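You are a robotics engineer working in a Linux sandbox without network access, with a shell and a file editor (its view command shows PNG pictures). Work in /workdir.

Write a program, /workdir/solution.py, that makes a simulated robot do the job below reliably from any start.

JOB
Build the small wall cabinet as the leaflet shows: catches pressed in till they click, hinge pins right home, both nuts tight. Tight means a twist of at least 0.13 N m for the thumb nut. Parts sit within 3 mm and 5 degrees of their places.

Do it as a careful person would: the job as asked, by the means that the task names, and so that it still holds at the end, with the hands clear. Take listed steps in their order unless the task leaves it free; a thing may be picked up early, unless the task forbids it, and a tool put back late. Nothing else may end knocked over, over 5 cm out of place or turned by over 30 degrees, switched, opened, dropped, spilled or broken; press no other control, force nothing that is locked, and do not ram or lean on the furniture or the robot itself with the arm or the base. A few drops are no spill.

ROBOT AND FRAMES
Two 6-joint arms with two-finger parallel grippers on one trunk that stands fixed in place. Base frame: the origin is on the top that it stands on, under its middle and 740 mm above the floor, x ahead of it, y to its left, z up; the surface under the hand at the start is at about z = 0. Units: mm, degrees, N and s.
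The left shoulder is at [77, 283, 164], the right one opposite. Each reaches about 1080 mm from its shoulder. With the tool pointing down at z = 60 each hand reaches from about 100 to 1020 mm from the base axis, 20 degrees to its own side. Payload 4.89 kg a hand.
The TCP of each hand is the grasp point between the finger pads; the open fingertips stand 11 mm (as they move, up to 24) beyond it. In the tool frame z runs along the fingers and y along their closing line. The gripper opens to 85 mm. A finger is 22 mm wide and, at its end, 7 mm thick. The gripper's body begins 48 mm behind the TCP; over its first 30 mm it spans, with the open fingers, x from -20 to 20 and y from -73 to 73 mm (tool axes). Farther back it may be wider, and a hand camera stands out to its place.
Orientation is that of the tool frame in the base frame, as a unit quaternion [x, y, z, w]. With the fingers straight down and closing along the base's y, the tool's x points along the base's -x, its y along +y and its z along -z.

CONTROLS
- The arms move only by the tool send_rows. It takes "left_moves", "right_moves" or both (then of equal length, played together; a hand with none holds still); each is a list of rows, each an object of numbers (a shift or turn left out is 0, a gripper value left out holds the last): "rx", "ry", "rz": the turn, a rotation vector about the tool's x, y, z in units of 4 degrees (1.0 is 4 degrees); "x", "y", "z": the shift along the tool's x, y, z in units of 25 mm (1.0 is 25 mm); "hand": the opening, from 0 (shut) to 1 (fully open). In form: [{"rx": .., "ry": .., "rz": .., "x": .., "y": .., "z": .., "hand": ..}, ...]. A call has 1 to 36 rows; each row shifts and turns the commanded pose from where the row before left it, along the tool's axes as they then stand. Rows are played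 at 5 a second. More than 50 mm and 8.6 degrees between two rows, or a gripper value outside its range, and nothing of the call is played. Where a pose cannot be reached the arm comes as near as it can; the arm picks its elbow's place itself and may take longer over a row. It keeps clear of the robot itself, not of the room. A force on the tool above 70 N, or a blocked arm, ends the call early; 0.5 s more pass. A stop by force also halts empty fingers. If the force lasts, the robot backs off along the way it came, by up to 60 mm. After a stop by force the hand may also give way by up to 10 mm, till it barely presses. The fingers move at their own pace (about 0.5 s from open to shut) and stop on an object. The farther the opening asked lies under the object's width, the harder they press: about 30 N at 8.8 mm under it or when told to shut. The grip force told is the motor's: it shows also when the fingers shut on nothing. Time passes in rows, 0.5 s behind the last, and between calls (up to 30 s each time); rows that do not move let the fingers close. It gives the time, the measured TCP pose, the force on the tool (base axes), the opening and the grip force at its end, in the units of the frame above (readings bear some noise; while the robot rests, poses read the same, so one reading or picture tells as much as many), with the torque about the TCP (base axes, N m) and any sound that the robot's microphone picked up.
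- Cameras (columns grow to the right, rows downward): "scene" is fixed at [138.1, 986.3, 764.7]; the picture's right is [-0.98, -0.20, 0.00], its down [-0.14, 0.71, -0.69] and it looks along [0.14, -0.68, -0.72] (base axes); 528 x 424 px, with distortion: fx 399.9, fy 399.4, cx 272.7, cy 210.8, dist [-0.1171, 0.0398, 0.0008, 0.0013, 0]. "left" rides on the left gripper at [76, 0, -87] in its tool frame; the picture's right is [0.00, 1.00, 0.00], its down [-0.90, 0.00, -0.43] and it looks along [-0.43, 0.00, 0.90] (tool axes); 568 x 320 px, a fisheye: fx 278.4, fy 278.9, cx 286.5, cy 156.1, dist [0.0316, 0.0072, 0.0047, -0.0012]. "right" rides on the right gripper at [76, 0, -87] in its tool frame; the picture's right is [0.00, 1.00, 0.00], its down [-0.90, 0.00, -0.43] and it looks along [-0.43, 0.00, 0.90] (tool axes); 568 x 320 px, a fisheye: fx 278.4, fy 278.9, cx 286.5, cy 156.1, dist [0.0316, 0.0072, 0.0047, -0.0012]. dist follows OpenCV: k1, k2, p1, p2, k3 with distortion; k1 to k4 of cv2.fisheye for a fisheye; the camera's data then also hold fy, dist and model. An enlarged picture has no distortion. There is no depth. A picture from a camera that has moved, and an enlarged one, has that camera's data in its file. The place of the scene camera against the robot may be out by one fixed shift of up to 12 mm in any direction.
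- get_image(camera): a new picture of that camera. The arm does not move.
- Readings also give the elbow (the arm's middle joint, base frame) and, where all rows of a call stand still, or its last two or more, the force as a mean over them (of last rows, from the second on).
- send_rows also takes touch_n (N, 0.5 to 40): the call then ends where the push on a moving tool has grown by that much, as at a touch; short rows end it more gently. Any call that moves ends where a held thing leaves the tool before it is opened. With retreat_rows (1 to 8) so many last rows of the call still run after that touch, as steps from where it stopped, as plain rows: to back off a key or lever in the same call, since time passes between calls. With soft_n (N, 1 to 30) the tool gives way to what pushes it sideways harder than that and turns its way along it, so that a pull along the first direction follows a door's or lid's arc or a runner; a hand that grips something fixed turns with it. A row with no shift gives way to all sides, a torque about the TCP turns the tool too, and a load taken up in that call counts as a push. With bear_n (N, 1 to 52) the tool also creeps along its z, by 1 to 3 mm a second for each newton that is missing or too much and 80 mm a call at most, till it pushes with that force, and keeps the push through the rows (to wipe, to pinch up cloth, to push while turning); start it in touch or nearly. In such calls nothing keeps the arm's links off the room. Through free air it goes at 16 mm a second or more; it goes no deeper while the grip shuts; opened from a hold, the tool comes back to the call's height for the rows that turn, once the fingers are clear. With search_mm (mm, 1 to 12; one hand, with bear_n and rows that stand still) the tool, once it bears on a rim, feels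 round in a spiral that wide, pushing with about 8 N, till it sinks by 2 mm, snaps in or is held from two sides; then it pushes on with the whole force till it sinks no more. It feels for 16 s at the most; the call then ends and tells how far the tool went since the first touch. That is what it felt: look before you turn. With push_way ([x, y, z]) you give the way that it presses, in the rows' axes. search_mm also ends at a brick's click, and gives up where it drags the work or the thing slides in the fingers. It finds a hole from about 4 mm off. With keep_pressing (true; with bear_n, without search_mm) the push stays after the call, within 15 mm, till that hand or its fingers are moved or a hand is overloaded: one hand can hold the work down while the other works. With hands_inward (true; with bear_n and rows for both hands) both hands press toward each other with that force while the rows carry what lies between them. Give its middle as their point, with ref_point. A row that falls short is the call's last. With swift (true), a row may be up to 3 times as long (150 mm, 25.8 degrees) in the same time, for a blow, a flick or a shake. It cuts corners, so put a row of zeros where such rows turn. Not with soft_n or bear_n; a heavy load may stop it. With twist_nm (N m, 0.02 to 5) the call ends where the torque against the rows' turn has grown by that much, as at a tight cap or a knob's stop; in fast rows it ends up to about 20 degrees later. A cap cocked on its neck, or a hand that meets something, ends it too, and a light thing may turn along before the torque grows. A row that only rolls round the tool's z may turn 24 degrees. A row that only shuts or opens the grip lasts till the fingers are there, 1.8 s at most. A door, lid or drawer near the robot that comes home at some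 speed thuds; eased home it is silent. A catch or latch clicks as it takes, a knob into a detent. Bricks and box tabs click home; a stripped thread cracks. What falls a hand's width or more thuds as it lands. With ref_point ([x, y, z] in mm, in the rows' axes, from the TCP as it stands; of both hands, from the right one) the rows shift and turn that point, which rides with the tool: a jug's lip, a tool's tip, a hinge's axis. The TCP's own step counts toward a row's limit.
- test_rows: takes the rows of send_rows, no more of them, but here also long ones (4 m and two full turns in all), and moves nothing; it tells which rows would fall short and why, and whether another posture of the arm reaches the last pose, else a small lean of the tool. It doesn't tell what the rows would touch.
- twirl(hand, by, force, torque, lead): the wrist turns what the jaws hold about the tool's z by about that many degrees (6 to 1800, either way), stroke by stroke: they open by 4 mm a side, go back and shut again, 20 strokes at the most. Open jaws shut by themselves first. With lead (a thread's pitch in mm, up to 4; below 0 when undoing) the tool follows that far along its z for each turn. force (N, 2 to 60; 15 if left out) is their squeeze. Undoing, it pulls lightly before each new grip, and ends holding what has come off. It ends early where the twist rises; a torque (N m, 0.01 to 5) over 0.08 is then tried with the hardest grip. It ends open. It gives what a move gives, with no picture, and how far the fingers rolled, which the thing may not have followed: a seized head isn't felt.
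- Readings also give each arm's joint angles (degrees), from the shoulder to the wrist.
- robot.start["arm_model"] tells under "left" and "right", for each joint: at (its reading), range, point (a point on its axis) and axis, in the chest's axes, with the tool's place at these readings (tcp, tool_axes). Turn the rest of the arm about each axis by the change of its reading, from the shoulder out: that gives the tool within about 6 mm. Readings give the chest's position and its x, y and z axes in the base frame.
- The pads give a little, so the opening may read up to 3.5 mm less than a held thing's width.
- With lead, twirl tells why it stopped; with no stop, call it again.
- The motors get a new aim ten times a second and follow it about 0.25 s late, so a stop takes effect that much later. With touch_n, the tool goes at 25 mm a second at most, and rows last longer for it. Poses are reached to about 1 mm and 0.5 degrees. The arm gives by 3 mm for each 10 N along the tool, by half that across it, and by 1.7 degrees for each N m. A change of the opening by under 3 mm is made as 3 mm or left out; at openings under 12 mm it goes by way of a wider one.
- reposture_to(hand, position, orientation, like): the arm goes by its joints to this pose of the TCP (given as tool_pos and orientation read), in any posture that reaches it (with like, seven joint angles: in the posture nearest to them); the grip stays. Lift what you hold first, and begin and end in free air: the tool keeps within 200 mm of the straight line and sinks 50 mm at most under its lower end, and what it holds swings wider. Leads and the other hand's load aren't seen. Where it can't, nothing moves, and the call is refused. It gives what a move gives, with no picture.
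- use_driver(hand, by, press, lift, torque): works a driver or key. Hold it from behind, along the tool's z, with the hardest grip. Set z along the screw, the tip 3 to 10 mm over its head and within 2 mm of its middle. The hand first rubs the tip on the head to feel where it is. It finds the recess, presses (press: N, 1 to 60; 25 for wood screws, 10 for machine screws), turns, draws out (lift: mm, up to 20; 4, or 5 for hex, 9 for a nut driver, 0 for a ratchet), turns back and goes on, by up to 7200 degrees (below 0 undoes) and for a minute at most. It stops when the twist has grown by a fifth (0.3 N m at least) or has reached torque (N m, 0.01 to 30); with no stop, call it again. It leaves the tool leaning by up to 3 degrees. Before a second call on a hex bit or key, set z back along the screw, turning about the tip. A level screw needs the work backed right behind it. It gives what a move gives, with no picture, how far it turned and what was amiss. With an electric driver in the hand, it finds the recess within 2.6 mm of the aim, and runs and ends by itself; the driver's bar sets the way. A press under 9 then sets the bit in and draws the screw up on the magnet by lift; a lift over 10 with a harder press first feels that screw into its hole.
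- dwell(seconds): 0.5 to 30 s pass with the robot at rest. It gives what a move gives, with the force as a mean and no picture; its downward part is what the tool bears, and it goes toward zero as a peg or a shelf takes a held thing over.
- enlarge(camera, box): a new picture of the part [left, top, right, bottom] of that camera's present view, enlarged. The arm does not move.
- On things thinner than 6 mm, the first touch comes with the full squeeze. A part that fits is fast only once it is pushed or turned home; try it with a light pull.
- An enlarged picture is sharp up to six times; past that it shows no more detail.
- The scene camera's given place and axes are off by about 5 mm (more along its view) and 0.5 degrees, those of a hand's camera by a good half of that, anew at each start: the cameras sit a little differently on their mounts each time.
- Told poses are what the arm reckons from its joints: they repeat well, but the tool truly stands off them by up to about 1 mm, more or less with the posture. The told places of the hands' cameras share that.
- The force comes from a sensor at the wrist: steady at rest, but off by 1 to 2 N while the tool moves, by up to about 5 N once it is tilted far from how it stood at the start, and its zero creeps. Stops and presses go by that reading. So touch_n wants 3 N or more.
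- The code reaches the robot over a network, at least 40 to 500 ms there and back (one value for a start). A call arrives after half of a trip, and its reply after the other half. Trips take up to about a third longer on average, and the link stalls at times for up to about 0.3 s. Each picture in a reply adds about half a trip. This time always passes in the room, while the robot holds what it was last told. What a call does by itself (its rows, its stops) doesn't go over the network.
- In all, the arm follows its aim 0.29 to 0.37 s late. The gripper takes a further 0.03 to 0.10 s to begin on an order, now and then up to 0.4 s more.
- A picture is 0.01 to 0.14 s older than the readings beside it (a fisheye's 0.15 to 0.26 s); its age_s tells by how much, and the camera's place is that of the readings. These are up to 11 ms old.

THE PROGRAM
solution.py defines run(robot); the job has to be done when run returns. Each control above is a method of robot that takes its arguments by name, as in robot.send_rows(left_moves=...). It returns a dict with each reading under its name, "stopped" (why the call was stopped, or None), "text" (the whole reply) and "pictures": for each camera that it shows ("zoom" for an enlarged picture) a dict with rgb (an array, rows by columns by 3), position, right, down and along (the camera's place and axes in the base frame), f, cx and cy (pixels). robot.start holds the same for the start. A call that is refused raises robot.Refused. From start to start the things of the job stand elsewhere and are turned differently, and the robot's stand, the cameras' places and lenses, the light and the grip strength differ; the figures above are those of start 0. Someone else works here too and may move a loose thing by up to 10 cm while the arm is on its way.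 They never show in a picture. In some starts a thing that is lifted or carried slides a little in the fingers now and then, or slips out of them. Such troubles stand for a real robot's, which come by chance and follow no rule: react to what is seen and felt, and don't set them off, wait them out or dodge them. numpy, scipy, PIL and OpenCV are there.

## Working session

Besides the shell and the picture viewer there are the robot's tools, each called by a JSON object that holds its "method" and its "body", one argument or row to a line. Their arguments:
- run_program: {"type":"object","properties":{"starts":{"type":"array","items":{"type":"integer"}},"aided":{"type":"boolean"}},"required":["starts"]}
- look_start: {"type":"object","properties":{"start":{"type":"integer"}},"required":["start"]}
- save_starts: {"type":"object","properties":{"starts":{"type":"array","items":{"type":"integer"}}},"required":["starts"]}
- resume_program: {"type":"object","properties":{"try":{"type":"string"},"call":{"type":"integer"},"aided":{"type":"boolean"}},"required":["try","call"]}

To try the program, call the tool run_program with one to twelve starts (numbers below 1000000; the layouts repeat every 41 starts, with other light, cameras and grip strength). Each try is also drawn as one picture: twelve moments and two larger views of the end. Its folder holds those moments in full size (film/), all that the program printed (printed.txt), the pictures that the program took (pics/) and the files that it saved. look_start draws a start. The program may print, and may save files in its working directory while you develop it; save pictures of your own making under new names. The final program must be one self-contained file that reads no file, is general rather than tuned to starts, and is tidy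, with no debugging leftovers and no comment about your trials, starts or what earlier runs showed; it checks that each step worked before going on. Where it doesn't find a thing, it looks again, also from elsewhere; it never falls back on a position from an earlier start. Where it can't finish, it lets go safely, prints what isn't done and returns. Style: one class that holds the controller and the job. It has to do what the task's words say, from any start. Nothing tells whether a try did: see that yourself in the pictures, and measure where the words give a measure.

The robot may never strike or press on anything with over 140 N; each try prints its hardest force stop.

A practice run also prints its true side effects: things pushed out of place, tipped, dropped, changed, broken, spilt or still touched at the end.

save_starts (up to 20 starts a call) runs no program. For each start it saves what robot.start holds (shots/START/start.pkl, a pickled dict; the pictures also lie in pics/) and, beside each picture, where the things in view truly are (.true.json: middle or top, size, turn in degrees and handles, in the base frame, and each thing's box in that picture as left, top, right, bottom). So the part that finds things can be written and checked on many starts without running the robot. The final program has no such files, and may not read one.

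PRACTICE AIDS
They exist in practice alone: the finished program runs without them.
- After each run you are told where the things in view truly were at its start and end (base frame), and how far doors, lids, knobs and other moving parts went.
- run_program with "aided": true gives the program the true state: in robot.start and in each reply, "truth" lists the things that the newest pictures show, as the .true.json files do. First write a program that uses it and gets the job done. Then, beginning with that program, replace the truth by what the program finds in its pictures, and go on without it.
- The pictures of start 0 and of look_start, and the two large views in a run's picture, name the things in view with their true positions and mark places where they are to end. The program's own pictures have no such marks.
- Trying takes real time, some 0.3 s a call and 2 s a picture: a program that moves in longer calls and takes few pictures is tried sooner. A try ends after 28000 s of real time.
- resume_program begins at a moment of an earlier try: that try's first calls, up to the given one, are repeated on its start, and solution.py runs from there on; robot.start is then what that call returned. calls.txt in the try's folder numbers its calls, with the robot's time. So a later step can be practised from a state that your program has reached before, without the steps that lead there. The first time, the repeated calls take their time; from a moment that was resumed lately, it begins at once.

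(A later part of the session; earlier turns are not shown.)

```bash
cd /workdir && cat src/45_drop.py; sed -n 1,200p src/50_handle.py
```

```text
    # ------------------------------------------------------------------ finding what has dropped

    def agreement(self, pictures, name, pose, blur=1.2):
        """How well the pictures agree on a thing at a pose. It may be hidden in all but two."""
        supports = sorted([self.support(picture, name, pose, blur) for picture in pictures] + [0.2] * 3, reverse=True)
        return np.dot(supports[:3], (0.35, 0.5, 0.15))

    def look_alikes(self, picture, name, pose):
        """Poses, higher or lower and tilted, in which a thing would look much the same in a picture."""
        eye, half = self.camera(picture)[:3, 3], corners(name)[:, 0].max()
        ends = at(pose, [(-half, 0, 0), (half, 0, 0)])
        for rise, tilt in product(range(-48, 49, 6), (0, 0.1, -0.1, 0.22, -0.22, 0.38, -0.38) if half > 30 else (0,)):
            heights = ends[:, 2:] + rise + [[-tilt * half], [tilt * half]]
            if heights.min() > -3:
                a, b = eye + (ends - eye) * (heights - eye[2]) / (ends[:, 2:] - eye[2])
                yield shift(*(a + b) / 2) @ spin(np.degrees(np.cross(pose[:3, 0], unit(b - a)))) @ shift(*-pose[:3, 3]) @ pose

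    def fit_freely(self, pictures, name, pose, reaches):
        """Fits a thing at any height, and a long one at any tilt, to several pictures."""
        sort, (length, width, height) = KINDS[name], corners(name).max(0)
        spread = (4, 4, 4, 4 * (max(width, height) > 15), 4 * (length > 30), 4 * bool(sort.turn))
        return self.fit([(picture, sort.shade, sort.outline) for picture in pictures], pose, spread, reaches)[0]

    def sightings(self, picture, name):
        """Where one picture seems to show a thing, on the table or up on the cabinet: (score, pose)."""
        sort, middle = KINDS[name], at(picture["tool"], (-20, 0, 0))[:2]
        reach = 0.7 * self.camera(picture)[2, 3]
        levels = [8] + [top for thing in self.things if thing.name in ("cabinet", "door")
                        for top in [thing.pose[2, 3] + (DOOR_THICK if thing.name == "door" else RIM)]
                        if self.covers(thing, np.r_[middle, 0], 120)]
        for level, slant in product(levels, sort.slants):
            pose = frame((*middle, level + min(sort.heights) - 5)) @ spin((slant, 0, 0))
            yield from self.spot(picture, name, pose, reach, count=12 // len(sort.slants) + 2)

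    def ground(self, point):
        """The height of the known surface under a point."""
        column = np.linspace((*point[:2], 0, 0), (*point, 0), 200)
        return column[self.distances(column, self.loose("leaflet", *filter(is_small, KINDS))) < 0, 2].max(initial=0.0)

    def rest(self, picture, name, pose):
        """The pose nearest to this one in which a thing lies flat on a known surface, and how far off that is."""
        sort = KINDS[name]
        heights = [min(sort.heights) + self.ground(place) for place in self.ring(pose[:3, 3], 4, 4) if is_small(name)]
        rests = [self.along_sight(picture, name, pose, height) for height in (*sort.heights, *heights)]
        misses = [np.abs(at(T, corners(name)) - at(pose, corners(name)))[:, 2].max() for T in rests]
        return rests[np.argmin(misses)], min(misses)

    def is_room_for(self, name, pose):
        """Whether a thing can be at a pose, for all that is known to be there."""
        inside = balls_at(pose, filling(name) * (1, 1, 1, 0))
        return np.median(self.distances(inside, self.loose("rack", "strip"))) > (8 if name in BOARDS else 2) \
            and at(pose, corners(name))[:, 2].min() > -6 \
            and all(norm((pose - other.pose)[:2, 3]) > 13 for other in self.loose(*lies_of(name)))

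    def candidates(self, name, pictures):
        """The poses (merit, name, pose, best pictures) that the best sightings of a thing come to."""
        sightings = [(score, picture, T) for picture in pictures for score, T in self.sightings(picture, name)]
        tried = []
        for _, picture, T in sorted(sightings, key=lambda sighting: -sighting[0]):
            if len(tried) < 16 and not any(other is picture and norm((T - U)[:2, 3]) < 7 for other, U in tried):
                tried.append((picture, T))
                near = [other for other in pictures if norm((other["tool"] - T)[:2, 3]) < 0.8 * other["tool"][2, 3] + 60]
                T = max(self.look_alikes(picture, name, T), key=lambda U: self.agreement(near, name, U, 2.5))
                views = sorted(near, key=lambda other: -self.support(other, name, T, 2.5))[:3]
                T = self.fit_freely(views, name, T, (8, 5, 3, 1.5, 1) if corners(name).max() > 30 else (2, 1))
                doubts = sum(other == name and norm(place - T[:2, 3]) < 12 for other, place in self.mistaken)
                aloft = corners(name).max() < 30 and self.rest(picture, name, T)[1] > 6
                yield (self.agreement(near, name, T) - 0.15 * doubts - 0.25 * aloft, name, T,
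                       [view for view in views if self.support(view, name, T) > 0.35])

    def find_dropped(self, part, pictures):
        """Adds the missing things of a part, in whatever lie and at whatever height the pictures agree on."""
        found = [entry for name in lies_of(part) if self.missing(part) for entry in self.candidates(name, pictures)]
        self.note("dropped?", *["%s %.2f %s %d" % (n, m, T[:3, 3].round(), yaw_of(T)) for m, n, T, _ in sorted(found, key=lambda entry: -entry[0]) if self.is_room_for(n, T)][:6])
        for merit, name, pose, views in sorted(found, key=lambda entry: -entry[0]):
            if merit > 0.55 and self.missing(name) and self.is_room_for(name, pose):
                rest, miss = self.rest(views[0], name, pose)
                pose = rest if miss < 3 else pose
                self.add(name, self.hinge_side(views[0], name, pose) if name == "door" else pose).views = views

    def examine_dropped(self, picture, thing):
        """Measures a dropped thing in a close picture and in those that it was found in; False if it is not there."""
        thing.pose = self.fit_freely([picture, *thing.views], thing.name, thing.pose, (3, 1.5, 1, 0.6))
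        rest, miss = self.rest(picture, thing.name, thing.pose)
        if miss < 3:
            thing.pose, _ = self.refine(picture, thing.name, rest)
        self.note(thing.name, "examine freely", round(self.support(picture, thing.name, thing.pose), 2), thing.pose[:3, 3].round(1), round(yaw_of(thing.pose)), round(miss, 1))
        return self.support(picture, thing.name, thing.pose) > 0.4

    def search(self, name, place):
        """Looks from several sides for a part that has dropped or vanished at a place."""
        pictures, last = [], None
        for height, radius in ((230, 80), (320, 170)):
            for point in (place * (1, 1, 0), *self.ring(place * (1, 1, 0), radius, 4)):
                views = [frame(point + UP * height, yaw) @ shift(-10) @ DOWN for yaw in (0, 60, -60)]
                ways = [(self.ease(hand, view, 85, None, 0), hand, view) for hand in HANDS for view in views
                        if self.held[hand] is None]
                for merit, hand, view in sorted(ways, key=lambda way: -way[0] - 60 * (way[1] == last))[:3]:
                    if merit > 0 and self.go(hand, view, opening=85):
                        pictures.append(self.shoot(hand, self.ring(point, 0.85 * height)))
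                        last = hand
                        break
            self.find_dropped(name, pictures)
            if not self.missing(name):
                return

    def locate(self, name):
        """Searches for a part where it was lost, and all over the table if none of its kind is known."""
        if self.missing(name) and part_of(name) in self.lost:
            self.search(name, self.lost[part_of(name)])
        if not self.loose(*lies_of(name)):
            self.find_dropped(name, self.survey())
        if not self.loose(*lies_of(name)):
            raise RuntimeError("no " + part_of(name) + " was found")

    # ------------------------------------------------------------------ taking and placing

    def ease(self, hand, T, width, thing, lift):
        """How well the hand can work at T on a thing, coming from `lift` behind; below 0 where it cannot."""
        behind = T @ shift(z=-lift)
        arms = [self.joints(hand, pose) for pose in (T, behind)]
        if None in arms:
            return -np.inf
        balls = np.vstack([balls_at(T, self.gripper_balls(width)), self.links(hand, T, 20)])
        room = self.clearance(balls, [thing]) + 1
        if room < 0 or (balls[:, 2] - balls[:, 3]).min() < -0.5:
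            return -np.inf
        robot = -np.inf
        for heading in PARKING:
            other = self.parked(OTHER[hand], heading)
            robot = max(robot, min(self.robot_gap(hand, pose, width, other) for pose in (T, behind)))
            if robot > 35:
                break
        if robot < -8:
            return -np.inf
        sight = self.clearance(beads(at(behind, MOUNT[:3, 3]), at(T, (0, 0, 10)), 4, 30), [thing]) > 0
        tried = sum(np.exp(-norm((T - H)[:3, 3]) / 30 - min(norm(turn_between(T, H @ S)) for S in HALF_TURN) / 30)
                    for other, H in self.hindered if other == hand)
        merit = 270 + 2 * min(room, 12) + 4 * min(robot, 10) + min(robot, 35) + 25 * sight + min(arms[0][0][2], 60) / 3 \
            + 3 * min(self.gap(balls, self.clutter), 10) - 80 * tried \
            - np.degrees(np.arccos(min(-T[2, 2], 1))) - max(abs(arms[0][0][5]) - 60, 0) / 12
        return max(merit, 1)

    def plans(self, thing, places, grasps):
        """The ways (merit, hand, grasp, width, turn) of taking a thing to one of the places, best first."""
        plans, lift = [], 50 + np.ptp(corners(thing.name)[:, 2])
        for hand in HANDS:
            for rank, (grasp, width) in enumerate(grasps):
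                with self.imagine(thing, thing.pose, hand, inv(grasp)):
                    picks = [(self.ease(hand, thing.pose @ S @ grasp, width + SLACK, thing, 100), S)
                             for S in KINDS[thing.name].alike]
                    there = max(self.ease(hand, place @ grasp, width + 6, thing, lift) for place in places) \
                        if max(here for here, _ in picks) > 0 else -np.inf
                plans += [(here + there - rank, hand, grasp, width, S) for here, S in picks if here + there > 0]
        return sorted(plans, key=lambda plan: -plan[0])

    def settle(self, hand, goal, back=(0, 0, 4), turns=True):
        """Aims the tool closely at a pose. Each move ends a little off at random, so the misses are averaged."""
        reply = self.move(hand, goal, step=15, touch_n=8, rest=3)
        if reply["stopped"] or "out of reach" in reply["text"]:
            self.hindered.append((hand, goal @ shift(z=20)))
            self.back_off(hand, 60)
            raise RuntimeError("the hand met something")
        for count in range(1, 7):
            T = self.pose(hand)
            turn = turn_between(T, goal) * turns
            askew = abs(turn[2]) > 0.15 or norm(turn) > 0.4
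            end = shift(*(goal - T)[:3, 3] / count) @ T @ spin(turn * askew)
            if self.move(hand, shift(*back) @ end @ spin(UP * 1.2 * askew), end, rest=3)["stopped"]:
                raise RuntimeError("the hand met something")
            if count > 1 and not askew:
                return

    def true_up(self, hand, goal):
        """Lifts the tool a little and lowers it again till it stands just at a pose along its own x."""
        for count in range(1, 10):
            miss = (inv(self.pose(hand)) @ goal)[0, 3]
            self.note("  true", round(miss, 2))
            if abs(miss) < 0.22:
                return
            end = self.pose(hand) @ shift(miss / count, 0, 0.9 * (-1) ** count)
            self.move(hand, shift(z=2.5) @ end, end, step=1.3, rest=2)

    def back_off(self, hand, distance):
        return self.move(hand, self.pose(hand) @ shift(z=-distance), step=30, rest=2)

    def lose(self, thing, pose):
        self.forget(thing)
        self.lost[part_of(thing.name)] = pose[:3, 3]

    def doubt(self, *things):
        """Forgets things, and trusts their places less when it looks for them anew."""
        self.mistaken += [(thing.name, thing.pose[:2, 3]) for thing in things]
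        self.forget(*things)

    def check_load(self, hand):
        thing = self.held[hand]
        if thing is not None and self.width(hand) < thing.width - 4:
            self.held[hand] = None
            self.lose(thing, self.pose(hand) @ thing.in_hand)
            self.note("LOST", thing.name, self.pose(hand)[:3, 3])
            self.back_off(hand, np.clip(170 - self.pose(hand)[2, 3], 1, 90))
            raise RuntimeError("the " + thing.name + " slipped out of the fingers")

    def confirm(self, hand, thing):
        """Measures a thing from close by, and looks round for it if it is not there."""
        if self.examine(hand, thing):
            return
        if thing.views:
            self.doubt(thing)
        elif thing.sought or not (self.go(hand, shift(z=110) @ self.pose(hand)) and self.examine(hand, thing, 120)):
            self.doubt(thing)
            self.lose(thing, thing.pose)
        thing.sought = True
        raise RuntimeError("the " + thing.name + " was not where it had been seen")

    def close_on(self, hand, goal, width, way):
        """Comes the last of the way to a grasp and shuts the fingers; True if they hold something of that width."""
        self.settle(hand, goal @ shift(z=-way))
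        end = self.pose(hand) @ shift(z=way)
        for _ in range(2):
            self.move(hand, end, touch_n=6, step=5, rest=2)
            if at(inv(goal), self.pose(hand)[:3, 3])[2] > -3:
                self.grip(hand, 0)
                break
        self.note("  grip", self.width(hand), self.force(hand), at(inv(goal), self.pose(hand)[:3, 3]).round(2))
        return width - 2.3 < self.width(hand) < width + 1.5

    def take(self, hand, thing, grasp, width, turn):
        """Measures a thing from behind its grasp, grips it and lifts it."""
        planned = thing.pose @ turn @ grasp
        self.confirm(hand, thing)
        goal = thing.pose @ turn @ grasp
        if norm((goal - planned)[:3, 3]) > 2 and self.ease(hand, goal, width + SLACK, thing, 100) < 0:
            raise RuntimeError("the " + thing.name + " has to be taken in another way")
        tips = at(goal, [(x, y, fingertip(width)) for x in (-11, 11) for y in (-width / 2, width / 2)])
        goal = shift(z=max(0.8 - tips[:, 2].min(), 0)) @ goal
        if not self.close_on(hand, goal, width, 28):
            self.grip(hand, width + SLACK)
            self.back_off(hand, 80)
            self.confirm(hand, thing)
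            self.hindered.append((hand, goal))
            raise RuntimeError("the grip missed the " + thing.name)
        error = inv(self.pose(hand)) @ thing.pose @ turn @ grasp
        thing.in_hand = shift(error[0, 3], 0, error[2, 3]) @ spin((0, turn_between(np.eye(4), error)[1], 0)) @ inv(grasp)
        thing.width, thing.sought, self.held[hand] = min(width, self.width(hand) + 1), False, thing
        if thing.name in BOARDS and not thing.views:
            self.slots[thing.name] = thing.pose
        for heading in self.parkings(hand, [self.pose(hand) @ shift(z=-z) for z in (60, 104)])[:1]:
            if self.robot_gap(hand, self.pose(hand) @ shift(z=-104)) < 12:
                self.park(OTHER[hand], heading)
        self.slide(hand, UP * 14, step=5)
        self.back_off(hand, 90)

    def pick(self, thing, plans):
        """Takes a thing by the first plan that the arm can follow; gives the hand, or None."""
        tried = []
        for _, hand, grasp, width, turn in plans:
            T = thing.pose @ turn @ grasp
            if len(tried) < 24 and not any(h == hand and np.allclose(T, H, atol=0.4) for h, H in tried):
                tried.append((hand, T))
                if self.go(hand, T @ shift(z=-100), [T], opening=width + SLACK):
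                    self.note("pick", thing.name, hand, round(_), "lean", round(np.degrees(np.arccos(min(-T[2, 2], 1)))), "at", grasp[:3, 3].round())
                    self.take(hand, thing, grasp, width, turn)
                    return hand
                self.hindered.append((hand, T))
        return None

    def carry(self, hand, places, offset, **options):
        """Takes the held thing to `offset` beside the handiest of the places; gives its number, or None."""
        thing = self.held[hand]
        poses = [place @ inv(thing.in_hand) for place in places]
        merits = [self.ease(hand, T, thing.width + 6, thing, 60) for T in poses]
        for i in np.argsort(merits)[::-1][:12]:
            if self.go(hand, shift(*offset) @ poses[i], [poses[i]], **options):
                return i
        return None

    def aim(self, hand, seat):
        """The tool's pose that has the held thing on a seat of the cabinet."""
        return self.cabinet.pose @ seat @ inv(self.held[hand].in_hand)

    def lower(self, hand, goal, force=5.0, beyond=2.0, step=5.0):
        """Goes down to a pose till it is felt; gives how far short of it the tool ended."""
        self.slide(hand, UP * (goal[2, 3] - beyond - self.pose(hand)[2, 3]), touch_n=force, step=step, rest=1)
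        return self.pose(hand)[2, 3] - goal[2, 3]

    def feel_in(self, hand, force=8.0, reach=3.5, **options):
        return self.send(hand, [{}] * 2, bear_n=force, search_mm=reach, **options)

    def sway(self, hand, radius):
        """Rubs the held part round on what it rests on, so that it can drop into a gap close by."""
        start, steps = self.pose(hand), np.arange(1, 31)
        sizes = radius * np.sqrt(np.sin(np.pi * steps / 30).clip(0))
        self.move(hand, *(shift(size * np.cos(0.63 * i), size * np.sin(0.63 * i)) @ start @ spin(UP * 0.2 * size * np.sin(i))
                          for i, size in zip(steps, sizes)), rest=3)

    def release(self, hand, seat=None, wider=9.0, back=80.0):
        thing, self.held[hand] = self.held[hand], None
        thing.seat = seat
        thing.pose = self.pose(hand) @ thing.in_hand if seat is None else self.cabinet.pose @ seat
        self.grip(hand, thing.width + wider)
        self.back_off(hand, back)

    def put_down(self, hand, places, turn=np.eye(4)):
        """Sets the held thing down on one of the places, where its axes are then reckoned with a turn."""
        thing = self.held[hand]
        chosen = self.carry(hand, places, UP * 55)
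        if chosen is None:
            raise RuntimeError("no way to put the " + thing.name + " down")
        goal = places[chosen] @ inv(thing.in_hand)
        self.settle(hand, shift(z=32) @ goal)
        for force in (3.5, 5, 7):
            if self.lower(hand, goal, force, 1.0, 2.5) < 2.5:
```

```bash
cd /workdir && sed -n 201,430p src/50_handle.py
```

```text
                break
        self.note("  down", round(self.pose(hand)[2, 3] - goal[2, 3], 2))
        self.release(hand)
        thing.pose, thing.views = frame((*thing.pose[:2, 3], places[chosen][2, 3]), yaw_of(thing.pose @ turn)), []

    def set_aside(self, hand):
        """Lays a small thing on the table, or a large one back where it was."""
        thing = self.held[hand]
        spots = [frame(spot + UP * min(KINDS[thing.name].heights), yaw) for spot in self.free_spots(thing)[:3]
                 for yaw in range(0, 360, 45)]
        self.put_down(hand, spots if spots and is_small(thing.name) else [thing.pose])

    def free_spots(self, thing):
        """Bare places on the table, roomy and central ones first."""
        points = self.bare_places
        rooms = [min(self.clearance(np.array([(x, y, z, 0) for z in (8, 60)]), [thing]),
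                     norm(self.clutter[:, :2] - (x, y)).min(), 70) for x, y, _ in points]
        spots = []
        for i in np.argsort(0.12 * norm(points - (240, 0, 0)) - rooms):
            if rooms[i] > 25 and all(norm(points[i] - spot) > 55 for spot in spots):
                spots.append(points[i])
        return spots[:12]

    def halfway_places(self, thing, places):
        """For each free spot, the poses there from which one hand can take a thing to the places."""
        sort = KINDS[thing.name]
        for spot in self.free_spots(thing):
            options = []
            for pose in [frame(spot + UP * min(sort.heights), yaw) for yaw in (range(0, 360, 30) if sort.turn else (0,))]:
                balls = balls_at(pose, filling(thing.name))
                if min(self.clearance(balls, [thing]), self.gap(balls, self.clutter), self.gap(balls, MAST)) > 12:
                    with self.imagine(thing, pose):
                        options += [(plan[0], pose) for plan in self.plans(thing, places, sort.grasps)[:1]]
            options.sort(key=lambda option: -option[0])
            yield [pose @ S for merit, pose in options[:6] if merit > options[0][0] - 60
                   for S in (sort.rolls if sort.turn else sort.alike[::3])]

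    def shift_nearer(self, thing, places):
        """Moves a thing to a free spot from where one hand can take it to the places. False if no hand can."""
        sort, spots = KINDS[thing.name], self.halfway_places(thing, places)
        for count in (2, 4, 6):
            rests = [pose for poses in islice(spots, count) for pose in poses]
            hand = rests and self.pick(thing, self.plans(thing, rests, sort.grasps + list(sort.makeshift)))
            if hand:
                self.put_down(hand, rests)
                return True
        return False

    @contextmanager
    def imagine(self, thing, pose, hand=None, in_hand=None):
        """Has a thing at a pose, or in a hand, for the time of planning."""
        truth = thing.pose, thing.in_hand, self.held
        thing.pose, thing.in_hand = pose, in_hand
        self.held = {h: thing if h == hand else self.held[h] for h in HANDS}
        yield
        thing.pose, thing.in_hand, self.held = truth

    def holder(self, name):
        return next((hand for hand in HANDS if self.held[hand] is not None and self.held[hand].name == name), None)

    def turn_over(self, name):
        """Gives a small part a quarter turn into this lie, with a leaning grip."""
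        before = KINDS[name].before
        grasp, width = KINDS[before].grasps[0]
        tips = at(inv(LIE) @ grasp, [(x, 0, fingertip(width)) for x in (-11, 11)])
        height = max(min(KINDS[name].heights), 1 - tips[:, 2].min())
        places = [frame(spot + height * UP, yaw) @ inv(LIE) for spot in self.free_spots(None)[:4] for yaw in range(0, 360, 45)]
        hand = self.fetch(before, places)
        thing = self.held[hand]
        self.put_down(hand, places, LIE)
        thing.name = name

    def meetings(self, giver):
        """Where the hands can meet (board's pose, other hand's grasp) to pass a board on, best first."""
        board, taker, meetings = self.held[giver], OTHER[giver], []
        self.held[giver] = None
        for y, yaw, roll in product((0, 120, -120), range(0, 360, 30), (45, -45)):
            pose = frame((340, y, 280), yaw) @ spin((roll, 0, 0))
            giving = pose @ inv(board.in_hand)
            for grasp in [S @ grasp for grasp, _ in KINDS[board.name].grasps[:5] for S in HALF_TURN if giving[2, 2] < -0.2]:
                room = min(self.robot_gap(giver, giving, other=pose @ grasp), self.robot_gap(taker, pose @ grasp, 45, giving))
                meetings.append((min(room, 12) - abs(grasp[0, 3]) / 6 - abs(y) / 100, pose, grasp))
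        self.held[giver] = board
        return [meeting[1:] for meeting in sorted(meetings, key=lambda meeting: -meeting[0]) if meeting[0] > -25]

    def sight_board(self, taker, giver):
        """The pose of a board that may have swivelled in the giver's fingers, as the other hand sees it."""
        board = self.held[giver]
        pivot = shift(inv(board.in_hand)[0, 3])
        pose = self.pose(giver) @ board.in_hand @ pivot
        view = (self.shoot(taker, at(pose @ inv(pivot), corners(board.name, 25))), yellowness,
                placed_at(inv(pivot), KINDS[board.name].outline))
        seen, share = max((self.fit([view], pose @ spin(UP * turn), (2, 2, 0, 0, 0, 3), hidden=False)
                           for turn in (0, 4, -4, 8, -8, 12, -12)), key=lambda fit: fit[1])
        self.note("  handed", round(share, 2), (inv(pose) @ seen)[:3, 3].round(2), turn_between(pose, seen).round(1))
        return (seen if share > 0.5 else pose) @ inv(pivot)

    def hand_over(self, giver):
        """Passes a board that is held across its width to the other hand, which takes it by its top."""
        board, taker = self.held[giver], OTHER[giver]
        for pose, grasp in self.meetings(giver)[:10]:
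            if self.go(giver, pose @ inv(board.in_hand), **SLOWLY) \
                    and not self.travel(taker, pose @ grasp @ shift(z=-100), [pose @ grasp], opening=45):
                if self.close_on(taker, self.sight_board(taker, giver) @ grasp, 6.0, 32):
                    board.in_hand, board.width, self.held = inv(grasp), 6.0, {giver: None, taker: board}
                    self.grip(giver, 85)
                    self.back_off(giver, 90)
                    return
                self.grip(taker, 45)
                self.back_off(taker, 100)
        raise RuntimeError("the " + part_of(board.name) + " could not be passed to the other hand")

    def right_board(self, name, places):
        """Gets a fallen board into a hand by its top: at once if it leans, else by way of the other hand."""
        board, = self.loose(KINDS[name].before)[:1]
        sort, slot = KINDS[board.name], self.slots.get(name, board.pose)
        if self.holder(board.name) or not self.pick(board, self.plans(board, [*places, slot], sort.grasps)):
            aloft = [frame((340, 0, 280), yaw) @ shift(*-board.pose[:3, 3]) @ board.pose for yaw in range(0, 360, 90)]
            giver = self.holder(board.name) or self.pick(board, self.plans(board, aloft, across(board)))
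            if not giver:
                self.doubt(board)
                raise RuntimeError("no hand can take the " + board.name)
            self.hand_over(giver)
        board.name, board.pose = name, slot

    def fetch(self, name, places):
        """Gets a thing of this kind into a hand that can bring it to one of the places; gives that hand.

        What has dropped goes first, since it may be in the way.
        """
        if not self.holder(name):
            self.locate(name)
            awry = self.loose(*lies_before(name))
            if awry and (not self.loose(name) or any(thing.views for thing in awry)):
                self.right_board(name, places) if name in BOARDS else self.turn_over(name)
        if self.holder(name):
            return self.holder(name)
        for relays_left in (2, 1, 0):
            choices = [(self.plans(thing, places, KINDS[name].grasps), thing) for thing in self.loose(name)]
            choices.sort(key=lambda choice: (not choice[1].views, -choice[0][0][0] if choice[0] else 0))
            for plans, thing in choices:
                hand = self.pick(thing, plans)
                if hand:
                    return hand
                if relays_left and thing.views and self.shift_nearer(thing, places):
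                    break
            else:
                if not (relays_left and any(self.shift_nearer(thing, places) for thing in self.loose(name))):
                    break
        self.doubt(*[thing for thing in self.loose(name) if thing.views or name in SMALL_PARTS])
        raise RuntimeError("no hand can bring the " + name)

    def bring(self, name, seat, offset, glance=None):
        """Fetches a part to `offset` (cabinet's axes) beside its seat and measures the cabinet from there.

        Gives the hand and the seat, turned as the part is.
        """
        seats = [seat @ S @ R for S in KINDS[name].alike for R in KINDS[name].rolls]
        hand = self.fetch(name, [self.cabinet.pose @ T for T in seats])
        for _ in range(2):
            chosen = self.carry(hand, [self.cabinet.pose @ T for T in seats], self.cabinet.pose[:3, :3] @ offset)
            if chosen is None:
                self.hindered += [(hand, self.aim(hand, T)) for T in seats[:2]]
                self.set_aside(hand)
                raise RuntimeError("no way to the cabinet with the " + name)
            if (glance or self.glance)(hand):
                self.measure_held(hand)
                return hand, seats[chosen]
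            self.look_for_cabinet(hand)
        raise RuntimeError("the cabinet could not be measured")

    def measure_held(self, hand):
        """Follows a thing that has slid in the fingers."""
        thing = self.held[hand]
        sort = KINDS[thing.name]
        if sort.gripped is None:
            return
        points = at(thing.in_hand, corners(thing.name, 5))
        points[:, 0] = np.maximum(points[:, 0], -18)
        picture = self.shoot(hand, at(self.pose(hand), points))
        centre = shift(z=fingertip(thing.width) - 8)

        def outline(eye):
            edges = placed_at(inv(centre) @ thing.in_hand, sort.gripped)(eye)
            x, y = edges[:, 0], np.abs(edges[:, 1])
            return edges[(x > 13) | (x > -13) & (y < 4.5) & (thing.width > 11)]

        spread = (2, 0.5, 4, 0, 2, 0.5) if sort.turn else (0, 0.5, 4, 0, 0, 0)
        fits = [self.fit([(picture, sort.shade, outline)], picture["tool"] @ centre @ shift(z=slid), spread,
                         (2.5, 1.2, 0.7, 0.4), hidden=False) for slid in (0, 4, 8)]
        pose, share = max(fits, key=lambda fit: fit[1] - 0.02 * norm((fit[0] - picture["tool"] @ centre)[:3, 3]))
        change = inv(picture["tool"] @ centre) @ pose
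        self.note("  held", thing.name, round(share, 2), change[:3, 3].round(1), turn_between(np.eye(4), change)[1:].round(1))
        if share > 0.75 and (norm(change[:3, 3]) > 2 or norm(turn_between(np.eye(4), change)) > 2):
            change[1, 3] = 0
            thing.in_hand = centre @ change @ inv(centre) @ thing.in_hand

    def measure_door(self, hand):
        """The door swivels, sags and slides on the stud that it is held by. Gives its pose."""
        door, self.held[hand] = self.held[hand], None
        picture = self.shoot(hand, at(self.pose(hand), [(x, y, 26) for x in (-40, 190) for y in (-170, 170)]))
        self.held[hand] = door
        stud = shift(*at(inv(door.in_hand), (0, 0, 18)))
        known = picture["tool"] @ door.in_hand @ stud
        views = [(picture, lightness, placed_at(inv(stud), face_outline)),
                 (picture, lightness, placed_at(inv(stud) @ shift(-stud[0, 3], STUDS[0][1]), stud_outline))]
        fits = []
        for slid in (0, 5, 10):
            _, pose = self.scan(picture, lightness, placed_at(inv(stud), door_outline), known @ shift(z=-slid), 0.1,
                                np.arange(-20, 20.1), 1.5)[0]
            fits.append(self.fit(views, pose, (0.3, 0.3, 0.5, 0.6, 0.6, 2), (3, 1.5, 0.7, 0.4)))
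            if fits[-1][1] > 0.85:
                break
        pose, share = max(fits, key=lambda fit: fit[1])
        change = inv(known) @ pose
        self.note("  held door", round(share, 2), change[:3, 3].round(2), turn_between(np.eye(4), change).round(2))
        if share < 0.65:
            raise RuntimeError("the door could not be measured in the hand")
        change[:2, 3] = 0
        door.in_hand = door.in_hand @ stud @ change @ inv(stud)
        return self.pose(hand) @ door.in_hand

    def note(self, *words):
        pass
```

```bash
cd /workdir && cat src/60_job.py src/70_run.py src/90_main.py
```

```text
    # ------------------------------------------------------------------ the job

    def prepare(self):
        """Looks over the table and gauges both cameras."""
        if self.cabinet is None:
            self.survey()
        for hand in HANDS:
            if hand not in self.calibrated:
                self.calibrate(hand)

    def make_room(self):
        """Draws the cabinet nearer if the leaflet stands in the way of a hinge pin."""
        ends = np.c_[at(self.cabinet.pose, [(s * 232, HINGE_Y, HINGE_Z - 6) for s in (1, -1)]), (8, 8)]
        others = [thing for thing in self.things if thing.name != "leaflet"]
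        lack = 10 - self.clearance(ends, others)
        self.note("room", round(lack, 1))
        if lack < 3:
            return
        walls = [self.cabinet.pose @ frame((s * 144, 25, RIM), 90 + flip) @ from_above(-20, 12.0)[0]
                 for s in (1, -1) for flip in (0, 180)]
        near = sorted(walls, key=lambda T: T[0, 3])[:2]
        free = self.clearance(balls_at(self.cabinet.pose, filling("cabinet")), [self.cabinet, *self.loose("leaflet")])
        pull = np.array([-min(1.15 * lack, free - 3, 35), 0, 0])
        self.note("pull", pull, free)
        for hand, T in sorted(((hand, T) for hand in HANDS for T in near), key=lambda way: -self.ease(*way, 30, self.cabinet, 60)):
            if self.go(hand, shift(z=60) @ T, [T, shift(*pull) @ T], opening=34):
                if self.lower(hand, T, beyond=0) < 3:
                    self.grip(hand, 0)
                    self.slide(hand, pull, step=3, rest=2)
                    self.set_cabinet(shift(*pull) @ self.cabinet.pose)
                    self.grip(hand, 34)
                self.back_off(hand, 80)
                self.look_for_cabinet(hand)
                return

    def set_in(self, name, seat, entry):
        """Lowers a rail by `entry` into its notches, or a spacer or the bar on to the studs."""
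        hand, seat = self.bring(name, seat, UP * (entry + 22))
        goal, seated = self.aim(hand, seat), min(entry / 2, 12)
        self.settle(hand, shift(z=entry + 9) @ goal)
        short = self.lower(hand, goal, 5)
        self.note("  short", round(short, 2))
        for _ in range(3):
            if short > seated:
                self.feel_in(hand)
                short = self.lower(hand, goal, 6)
                self.note("  short", round(short, 2), at(inv(goal), self.pose(hand)[:3, 3]).round(2))
        if short > seated:
            self.slide(hand, UP * (entry + 25 - short), step=15)
            raise RuntimeError("the " + name + " did not go in")
        if short > 2:
            self.note("  pressed", round(self.lower(hand, goal, 14), 2))
        self.release(hand, seat, back=entry + 50)

    def slide_down(self, hand, goal):
        """Lowers a board down its grooves, swaying it where it is held up; gives how far short it ended.

        An end that catches on the rim turns the board in the fingers, so that is felt for at rest, and not forced.
        """
        self.settle(hand, shift(z=RIM - FLOOR + 14) @ goal)
        free = self.force(hand)[2]
        self.slide(hand, UP * -16.5, step=3, touch_n=10, rest=4)
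        self.note("  rim", round(self.force(hand)[2] - free, 1), at(inv(goal), self.pose(hand)[:3, 3]).round(2))
        if self.force(hand)[2] > free + 1.2:
            self.sway(hand, 2.0)
        for radius in (1.0, 1.5, 1.0, 2.0, None):
            short = self.lower(hand, goal, 5)
            self.note("  short", round(short, 2), at(inv(goal), self.pose(hand)[:3, 3]).round(2))
            if not (15 < short < 60 and radius):
                return short
            self.sway(hand, radius)
            self.slide(hand, UP * 2)

    def set_board(self, name, seat):
        """Puts a shelf or the divider in. One that sticks goes back to the rack, to be gripped anew."""
        hand, seat = self.bring(name, seat, UP * (RIM - FLOOR + 26))
        goal = self.aim(hand, seat)
        short = self.slide_down(hand, goal)
        if short > 15:
            self.slide(hand, UP * (RIM + 35 - short), step=10)
            self.hindered.append((hand, goal))
            self.set_aside(hand)
            raise RuntimeError("the " + name + " did not go in")
        if short > 2:
            self.note("  pressed", round(self.lower(hand, goal, 14), 2))
        if name == "shelf":
            self.true_up(hand, goal)
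        self.release(hand, seat, back=RIM + 45)

    def slot_offsets(self):
        """How far each shelf stands off along itself, as a free hand sees it along the line of the slots."""
        views = [self.cabinet.pose @ S @ shift(-x, 0, 215) @ DOWN for x in (10, 50, -30) for S in HALF_TURN]
        for hand, view in sorted(product(HANDS, views), key=lambda way: -self.ease(*way, 85, None, 0)):
            if self.held[hand] is None and self.go(hand, view, opening=85):
                if not self.glance(hand):
                    self.look_for_cabinet(hand)
                    raise RuntimeError("the cabinet has moved")
                shelves = self.fitted("shelf")
                picture = self.shoot(hand, at(self.cabinet.pose, [(x, y, RIM) for x in (-65, 65) for y in (-10, 10)]), True)
                fits = [self.fit([(picture, yellowness, slot_outline)], shelf.pose, (1, 0, 0, 0, 0, 0), (1.5, 1.0, 0.8))
                        for shelf in shelves]
                self.note("slots", hand, [(round((inv(self.cabinet.pose) @ T)[1, 3], 2), round(share, 2)) for T, share in fits])
                return [(shelf, (T - shelf.pose)[:3, 3]) for shelf, (T, share) in zip(shelves, fits) if share > 0.45]
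        return []

    def line_up_shelves(self):
        """Shifts the shelves in their grooves till their slots lie in line for the divider."""
        for _ in range(3):
            astray = [(shelf, offset) for shelf, offset in self.slot_offsets() if norm(offset) > 0.42]
            for shelf, offset in astray:
                grasps = [shelf.pose @ S @ from_above(18.0, 6.0)[0] for S in HALF_TURN]
                for hand, T in sorted(product(HANDS, grasps), key=lambda way: -self.ease(*way, 20, shelf, 50)):
                    if self.held[hand] is None and self.go(hand, shift(z=50) @ T, [T], opening=20):
                        self.settle(hand, shift(z=28) @ T)
                        if self.lower(hand, T, beyond=0) < 3:
                            self.grip(hand, 0)
                            self.true_up(hand, shift(*-offset) @ self.pose(hand))
                            self.grip(hand, 20)
                        self.back_off(hand, 80)
                        break
            if not astray:
                return

    def set_divider(self):
        self.line_up_shelves()
        self.set_board("divider", frame((0, 0, FLOOR + 29)))

    def set_catch(self, block):
        hand, seat = self.bring("standing catch", frame((*block, BLOCK_TOP + 2.5)), UP * 38)
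        goal = self.aim(hand, seat)
        self.settle(hand, shift(z=16) @ goal)
        short = self.lower(hand, goal, 6)
        heard = self.state["text"]
        if "snap" not in heard and short > 4:
            heard += self.feel_in(hand, 12)["text"]
        if "snap" not in heard:
            heard += self.send(hand, [{}] * 8, bear_n=25)["text"]
        self.note("  short", round(short, 2), at(inv(goal), self.pose(hand)[:3, 3]).round(2))
        if "snap" not in heard:
            self.slide(hand, UP * 35, step=15)
            raise RuntimeError("the catch did not click")
        self.release(hand, seat, back=50)

    def mesh_knuckles(self, hand, seat, sway):
        """Levels the held door and lowers it, swaying on its stud, till its knuckles drop between the cabinet's."""
        for _ in range(4):
            pose = self.measure_door(hand)
            self.move(hand, shift(z=24) @ self.aim(hand, seat), step=5, turn=1, rest=4)
            if norm(turn_between(pose, self.cabinet.pose)) < 1:
                break
        goal = self.aim(hand, seat)
        self.settle(hand, shift(z=20) @ goal)
        start = shift(z=-20) @ self.pose(hand)
        hanging = self.torque(hand)
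        sways = [shift(z=15.5 - 0.9 * i) @ start @ spin(UP * sway * (-1) ** i) for i in range(7)]
        self.move(hand, *sways, shift(z=9.5) @ start, shift(z=7) @ start, step=3, turn=0.61, rest=4)
        relief = (self.torque(hand) - hanging) @ self.cabinet.pose[:3, 0]
        self.note("  relief", round(relief, 2), self.force(hand), hanging)
        if abs(relief) < 0.15:
            short = self.lower(hand, goal, 5, 3, 2.5)
            self.note("  short", round(short, 2), self.force(hand), self.torque(hand))
            askew = turn_between(self.measure_door(hand), self.cabinet.pose)
            self.note("  askew", askew.round(2))
            if short < 3.5 and norm(askew) < 1.5:
                return True
        self.slide(hand, UP * (goal[2, 3] + 24 - self.pose(hand)[2, 3]), step=4, rest=4)
        return False

    def look_past_door(self, hand, seat):
        """Measures the cabinet from beside it, where the held door does not hide it."""
        for aside in (130, 90, 60):
            if self.go(hand, shift(*self.cabinet.pose[:3, :3] @ (0, -aside, 100)) @ self.aim(hand, seat), **SLOWLY):
                picture = self.shoot(hand, at(self.cabinet.pose, [(x, y, RIM) for x in (-170, 170) for y in (0, 130)]))
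                if self.find_cabinet(picture) or self.find_cabinet(picture, 120):
                    return
        self.note("cabinet unseen")
        self.park(hand, **SLOWLY)
        self.look_for_cabinet(OTHER[hand])

    def lies_flat(self, hand, door):
        with suppress(RuntimeError):
            view = (self.look_for_cabinet(hand), lightness, face_outline)
            pose, _ = self.fit([view], door.pose, (3, 3, 5, 2, 2, 1), (3, 1.5, 0.7, 0.4))
            self.note("  lies", round(_, 2), (pose - door.pose)[:3, 3].round(1), turn_between(door.pose, pose).round(1))
            return pose[2, 3] < RIM + 4 and norm(turn_between(door.pose, pose)) < 2
        return False

    def set_door(self):
        seat = frame((0, 0, RIM))
        hand = self.fetch("door", [self.cabinet.pose @ seat])
        self.measure_door(hand)
        self.look_past_door(hand, seat)
        if not self.go(hand, shift(z=30) @ self.aim(hand, seat), [self.aim(hand, seat)], **SLOWLY):
            raise RuntimeError("no way to the cabinet with the door")
        if not any(self.mesh_knuckles(hand, seat, sway) for sway in (1.5, 0.0, 2.4)):
            raise RuntimeError("the door's knuckles did not go between the cabinet's")
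        door, body = self.held[hand], self.cabinet.pose
        self.release(hand, seat, 20, 100)
        if not self.lies_flat(hand, door):
            self.set_cabinet(body)
            self.lose(door, door.pose)
            raise RuntimeError("the door does not lie flat on the cabinet")

    def push_pin(self, hand, seat, side):
        """Pushes the held pin in from outside, and draws it out again if it does not go home.

        A pin that misses, binds or is home takes the loose cabinet along. Gives how far short it ended.
        """
        out = side * self.cabinet.pose[:3, 0]
        self.settle(hand, shift(*out * 55) @ self.aim(hand, seat), out * 3)
        for push in (12, 14, 20, 16, 8):
            out, start = side * self.cabinet.pose[:3, 0], self.pose(hand)
            before = (start - self.aim(hand, seat))[:3, 3] @ out
            self.slide(hand, -out * min(push, before + 4), step=3, touch_n=12, rest=3)
            self.sight_hinge(hand, side)
            left = (self.pose(hand) - self.aim(hand, seat))[:3, 3] @ out
            self.note("  pin", round(left, 2), at(inv(self.aim(hand, seat)), self.pose(hand)[:3, 3]).round(2), self.force(hand))
            if left < 4 and before + 2.5 < push:
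                return 0.0
            if left > 4 and before - left < min(push, before) - 5:
                break
        self.slide(hand, out * (58 - left), step=5, rest=2)
        self.sight_hinge(hand, side)
        return max(left, 4.0)

    def set_pin(self, side):
        seat = frame((side * 134.5, HINGE_Y, HINGE_Z), 90 + 90 * side)
        hand, seat = self.bring("pin", seat, np.array([side * 56.0, 0, 22]), lambda hand: self.sight_hinge(hand, side))
        for higher in (0, 2.3, -2.3, 4.6):
            short = self.push_pin(hand, shift(z=higher) @ seat, side)
            if short < 46:
                break
        if short:
            self.back_off(hand, 40)
            self.set_aside(hand)
            raise RuntimeError("the pin did not go home")
        self.release(hand, seat, back=50)

    def start_thread(self, hand, goal, press):
        """Sets the held nut on its stud and turns it back and on; True if a light pull then finds it held."""
        self.settle(hand, shift(z=15) @ goal)
        free, wrist = self.force(hand)[2], self.state[hand + "_joint angles"][-1]
        back = np.clip(80, 45 - wrist, 170 - wrist)
        self.note("  short", round(self.lower(hand, goal, 3.5, step=2.5), 2), at(inv(goal), self.pose(hand)[:3, 3]).round(2))
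        self.send(hand, [{"rz": -back / 40}] * 10 + [{"rz": 3.0}] * 18 + [{}] * 2, bear_n=press)
        self.slide(hand, UP * (3.5 + press / 4), step=2, rest=4)
        pull = free - self.force(hand)[2]
        self.note("  pull", round(pull, 2), at(inv(goal), self.pose(hand)[:3, 3]).round(2))
        if pull > 1.2:
            self.slide(hand, UP * -3.0, step=2, rest=2)
        else:
            self.slide(hand, UP * 12, step=4)
            self.move(hand, self.pose(hand) @ spin(UP * (back - 216) / 2), shift(z=28) @ goal, rest=3)
        return pull > 1.2

    def set_nut(self, stud):
        hand, seat = self.bring("nut", frame((*stud, RIM + 48.5)), UP * 28)
        nut = self.held[hand]
        for press in (4, 5, 6):
            goal = self.aim(hand, seat)
            if self.start_thread(hand, goal, press):
                break
            self.glance(hand)
            self.measure_held(hand)
        else:
            self.set_aside(hand)
            raise RuntimeError("the nut did not take the thread")
        self.held[hand], tight = None, False
        for _ in range(6):
            if not tight:
                reply = self.call("twirl", hand=hand, by=1200, force=15, torque=0.17, lead=1.0)
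                tight = "rose to the torque" in reply["text"] and self.pose(hand)[2, 3] < goal[2, 3] + 3
        self.held[hand] = nut
        self.note("  end", tight, at(inv(goal), self.pose(hand)[:3, 3]).round(2))
        self.release(hand, seat, back=50)
        return tight

    def steps(self):
        yield "looking over the table", self.prepare, ()
        yield "making room", self.make_room, ()
        for i, block in enumerate(BLOCKS, 1):
            yield f"catch {i}", self.set_catch, (block,)
        for i, x in enumerate(GROOVES, 1):
            yield f"shelf {i}", self.set_board, ("shelf", frame((x, 0, FLOOR + 36), 90))
        yield "divider", self.set_divider, ()
        for i, x in enumerate(NOTCHES, 1):
            yield f"rail {i}", self.set_in, ("rail", frame((x, 0, NOTCH_FLOOR + 4), 90), RIM - NOTCH_FLOOR)
        yield "door", self.set_door, ()
        for i, side in enumerate(sorted((1, -1), key=lambda side: -side * self.cabinet.pose[0, 0]), 1):
            yield f"hinge pin {i}", self.set_pin, (side,)
        for i, stud in enumerate(STUDS, 1):
            yield f"spacer {i}", self.set_in, ("spacer", frame((*stud, RIM + 22)), STUD_TOP - DOOR_THICK)
        yield "pull bar", self.set_in, ("bar", frame((0, STUDS[0][1], RIM + 36)), STUD_TOP - 32)
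        for i, stud in enumerate(STUDS, 1):
            yield f"nut {i}", self.set_nut, (stud,)

    def attempt(self, label, step, arguments):
        """Does a step, trying again after a setback. False if it cannot be done, or if the step says so."""
        for _ in range(10):
            try:
                return step(*arguments) in (None, True)
            except (RuntimeError, self.robot.Refused) as setback:
                print(label + ":", setback)
                self.note("SETBACK", label, setback)
        return False

    def let_go(self, hand):
        """Sets down what the hand holds, if need be right where it is, and takes the hand out of the way."""
        if self.held[hand] is not None:
            with suppress(RuntimeError):
                self.set_aside(hand)
        if self.held[hand] is not None:
            self.lower(hand, np.eye(4), 4, step=10)
            self.release(hand)
        self.park(hand)

    def run(self):
        steps = self.steps()
        for label, step, arguments in steps:
            if not self.attempt(label, step, arguments):
                print("Not done:", ", ".join([label] + [later for later, _, _ in steps]))
                break
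        else:
            print("The cabinet is built.")
        for hand in HANDS:
            self.attempt("clearing the " + hand + " hand", self.let_go, (hand,))


def run(robot):
    CabinetBuilder(robot).run()
```

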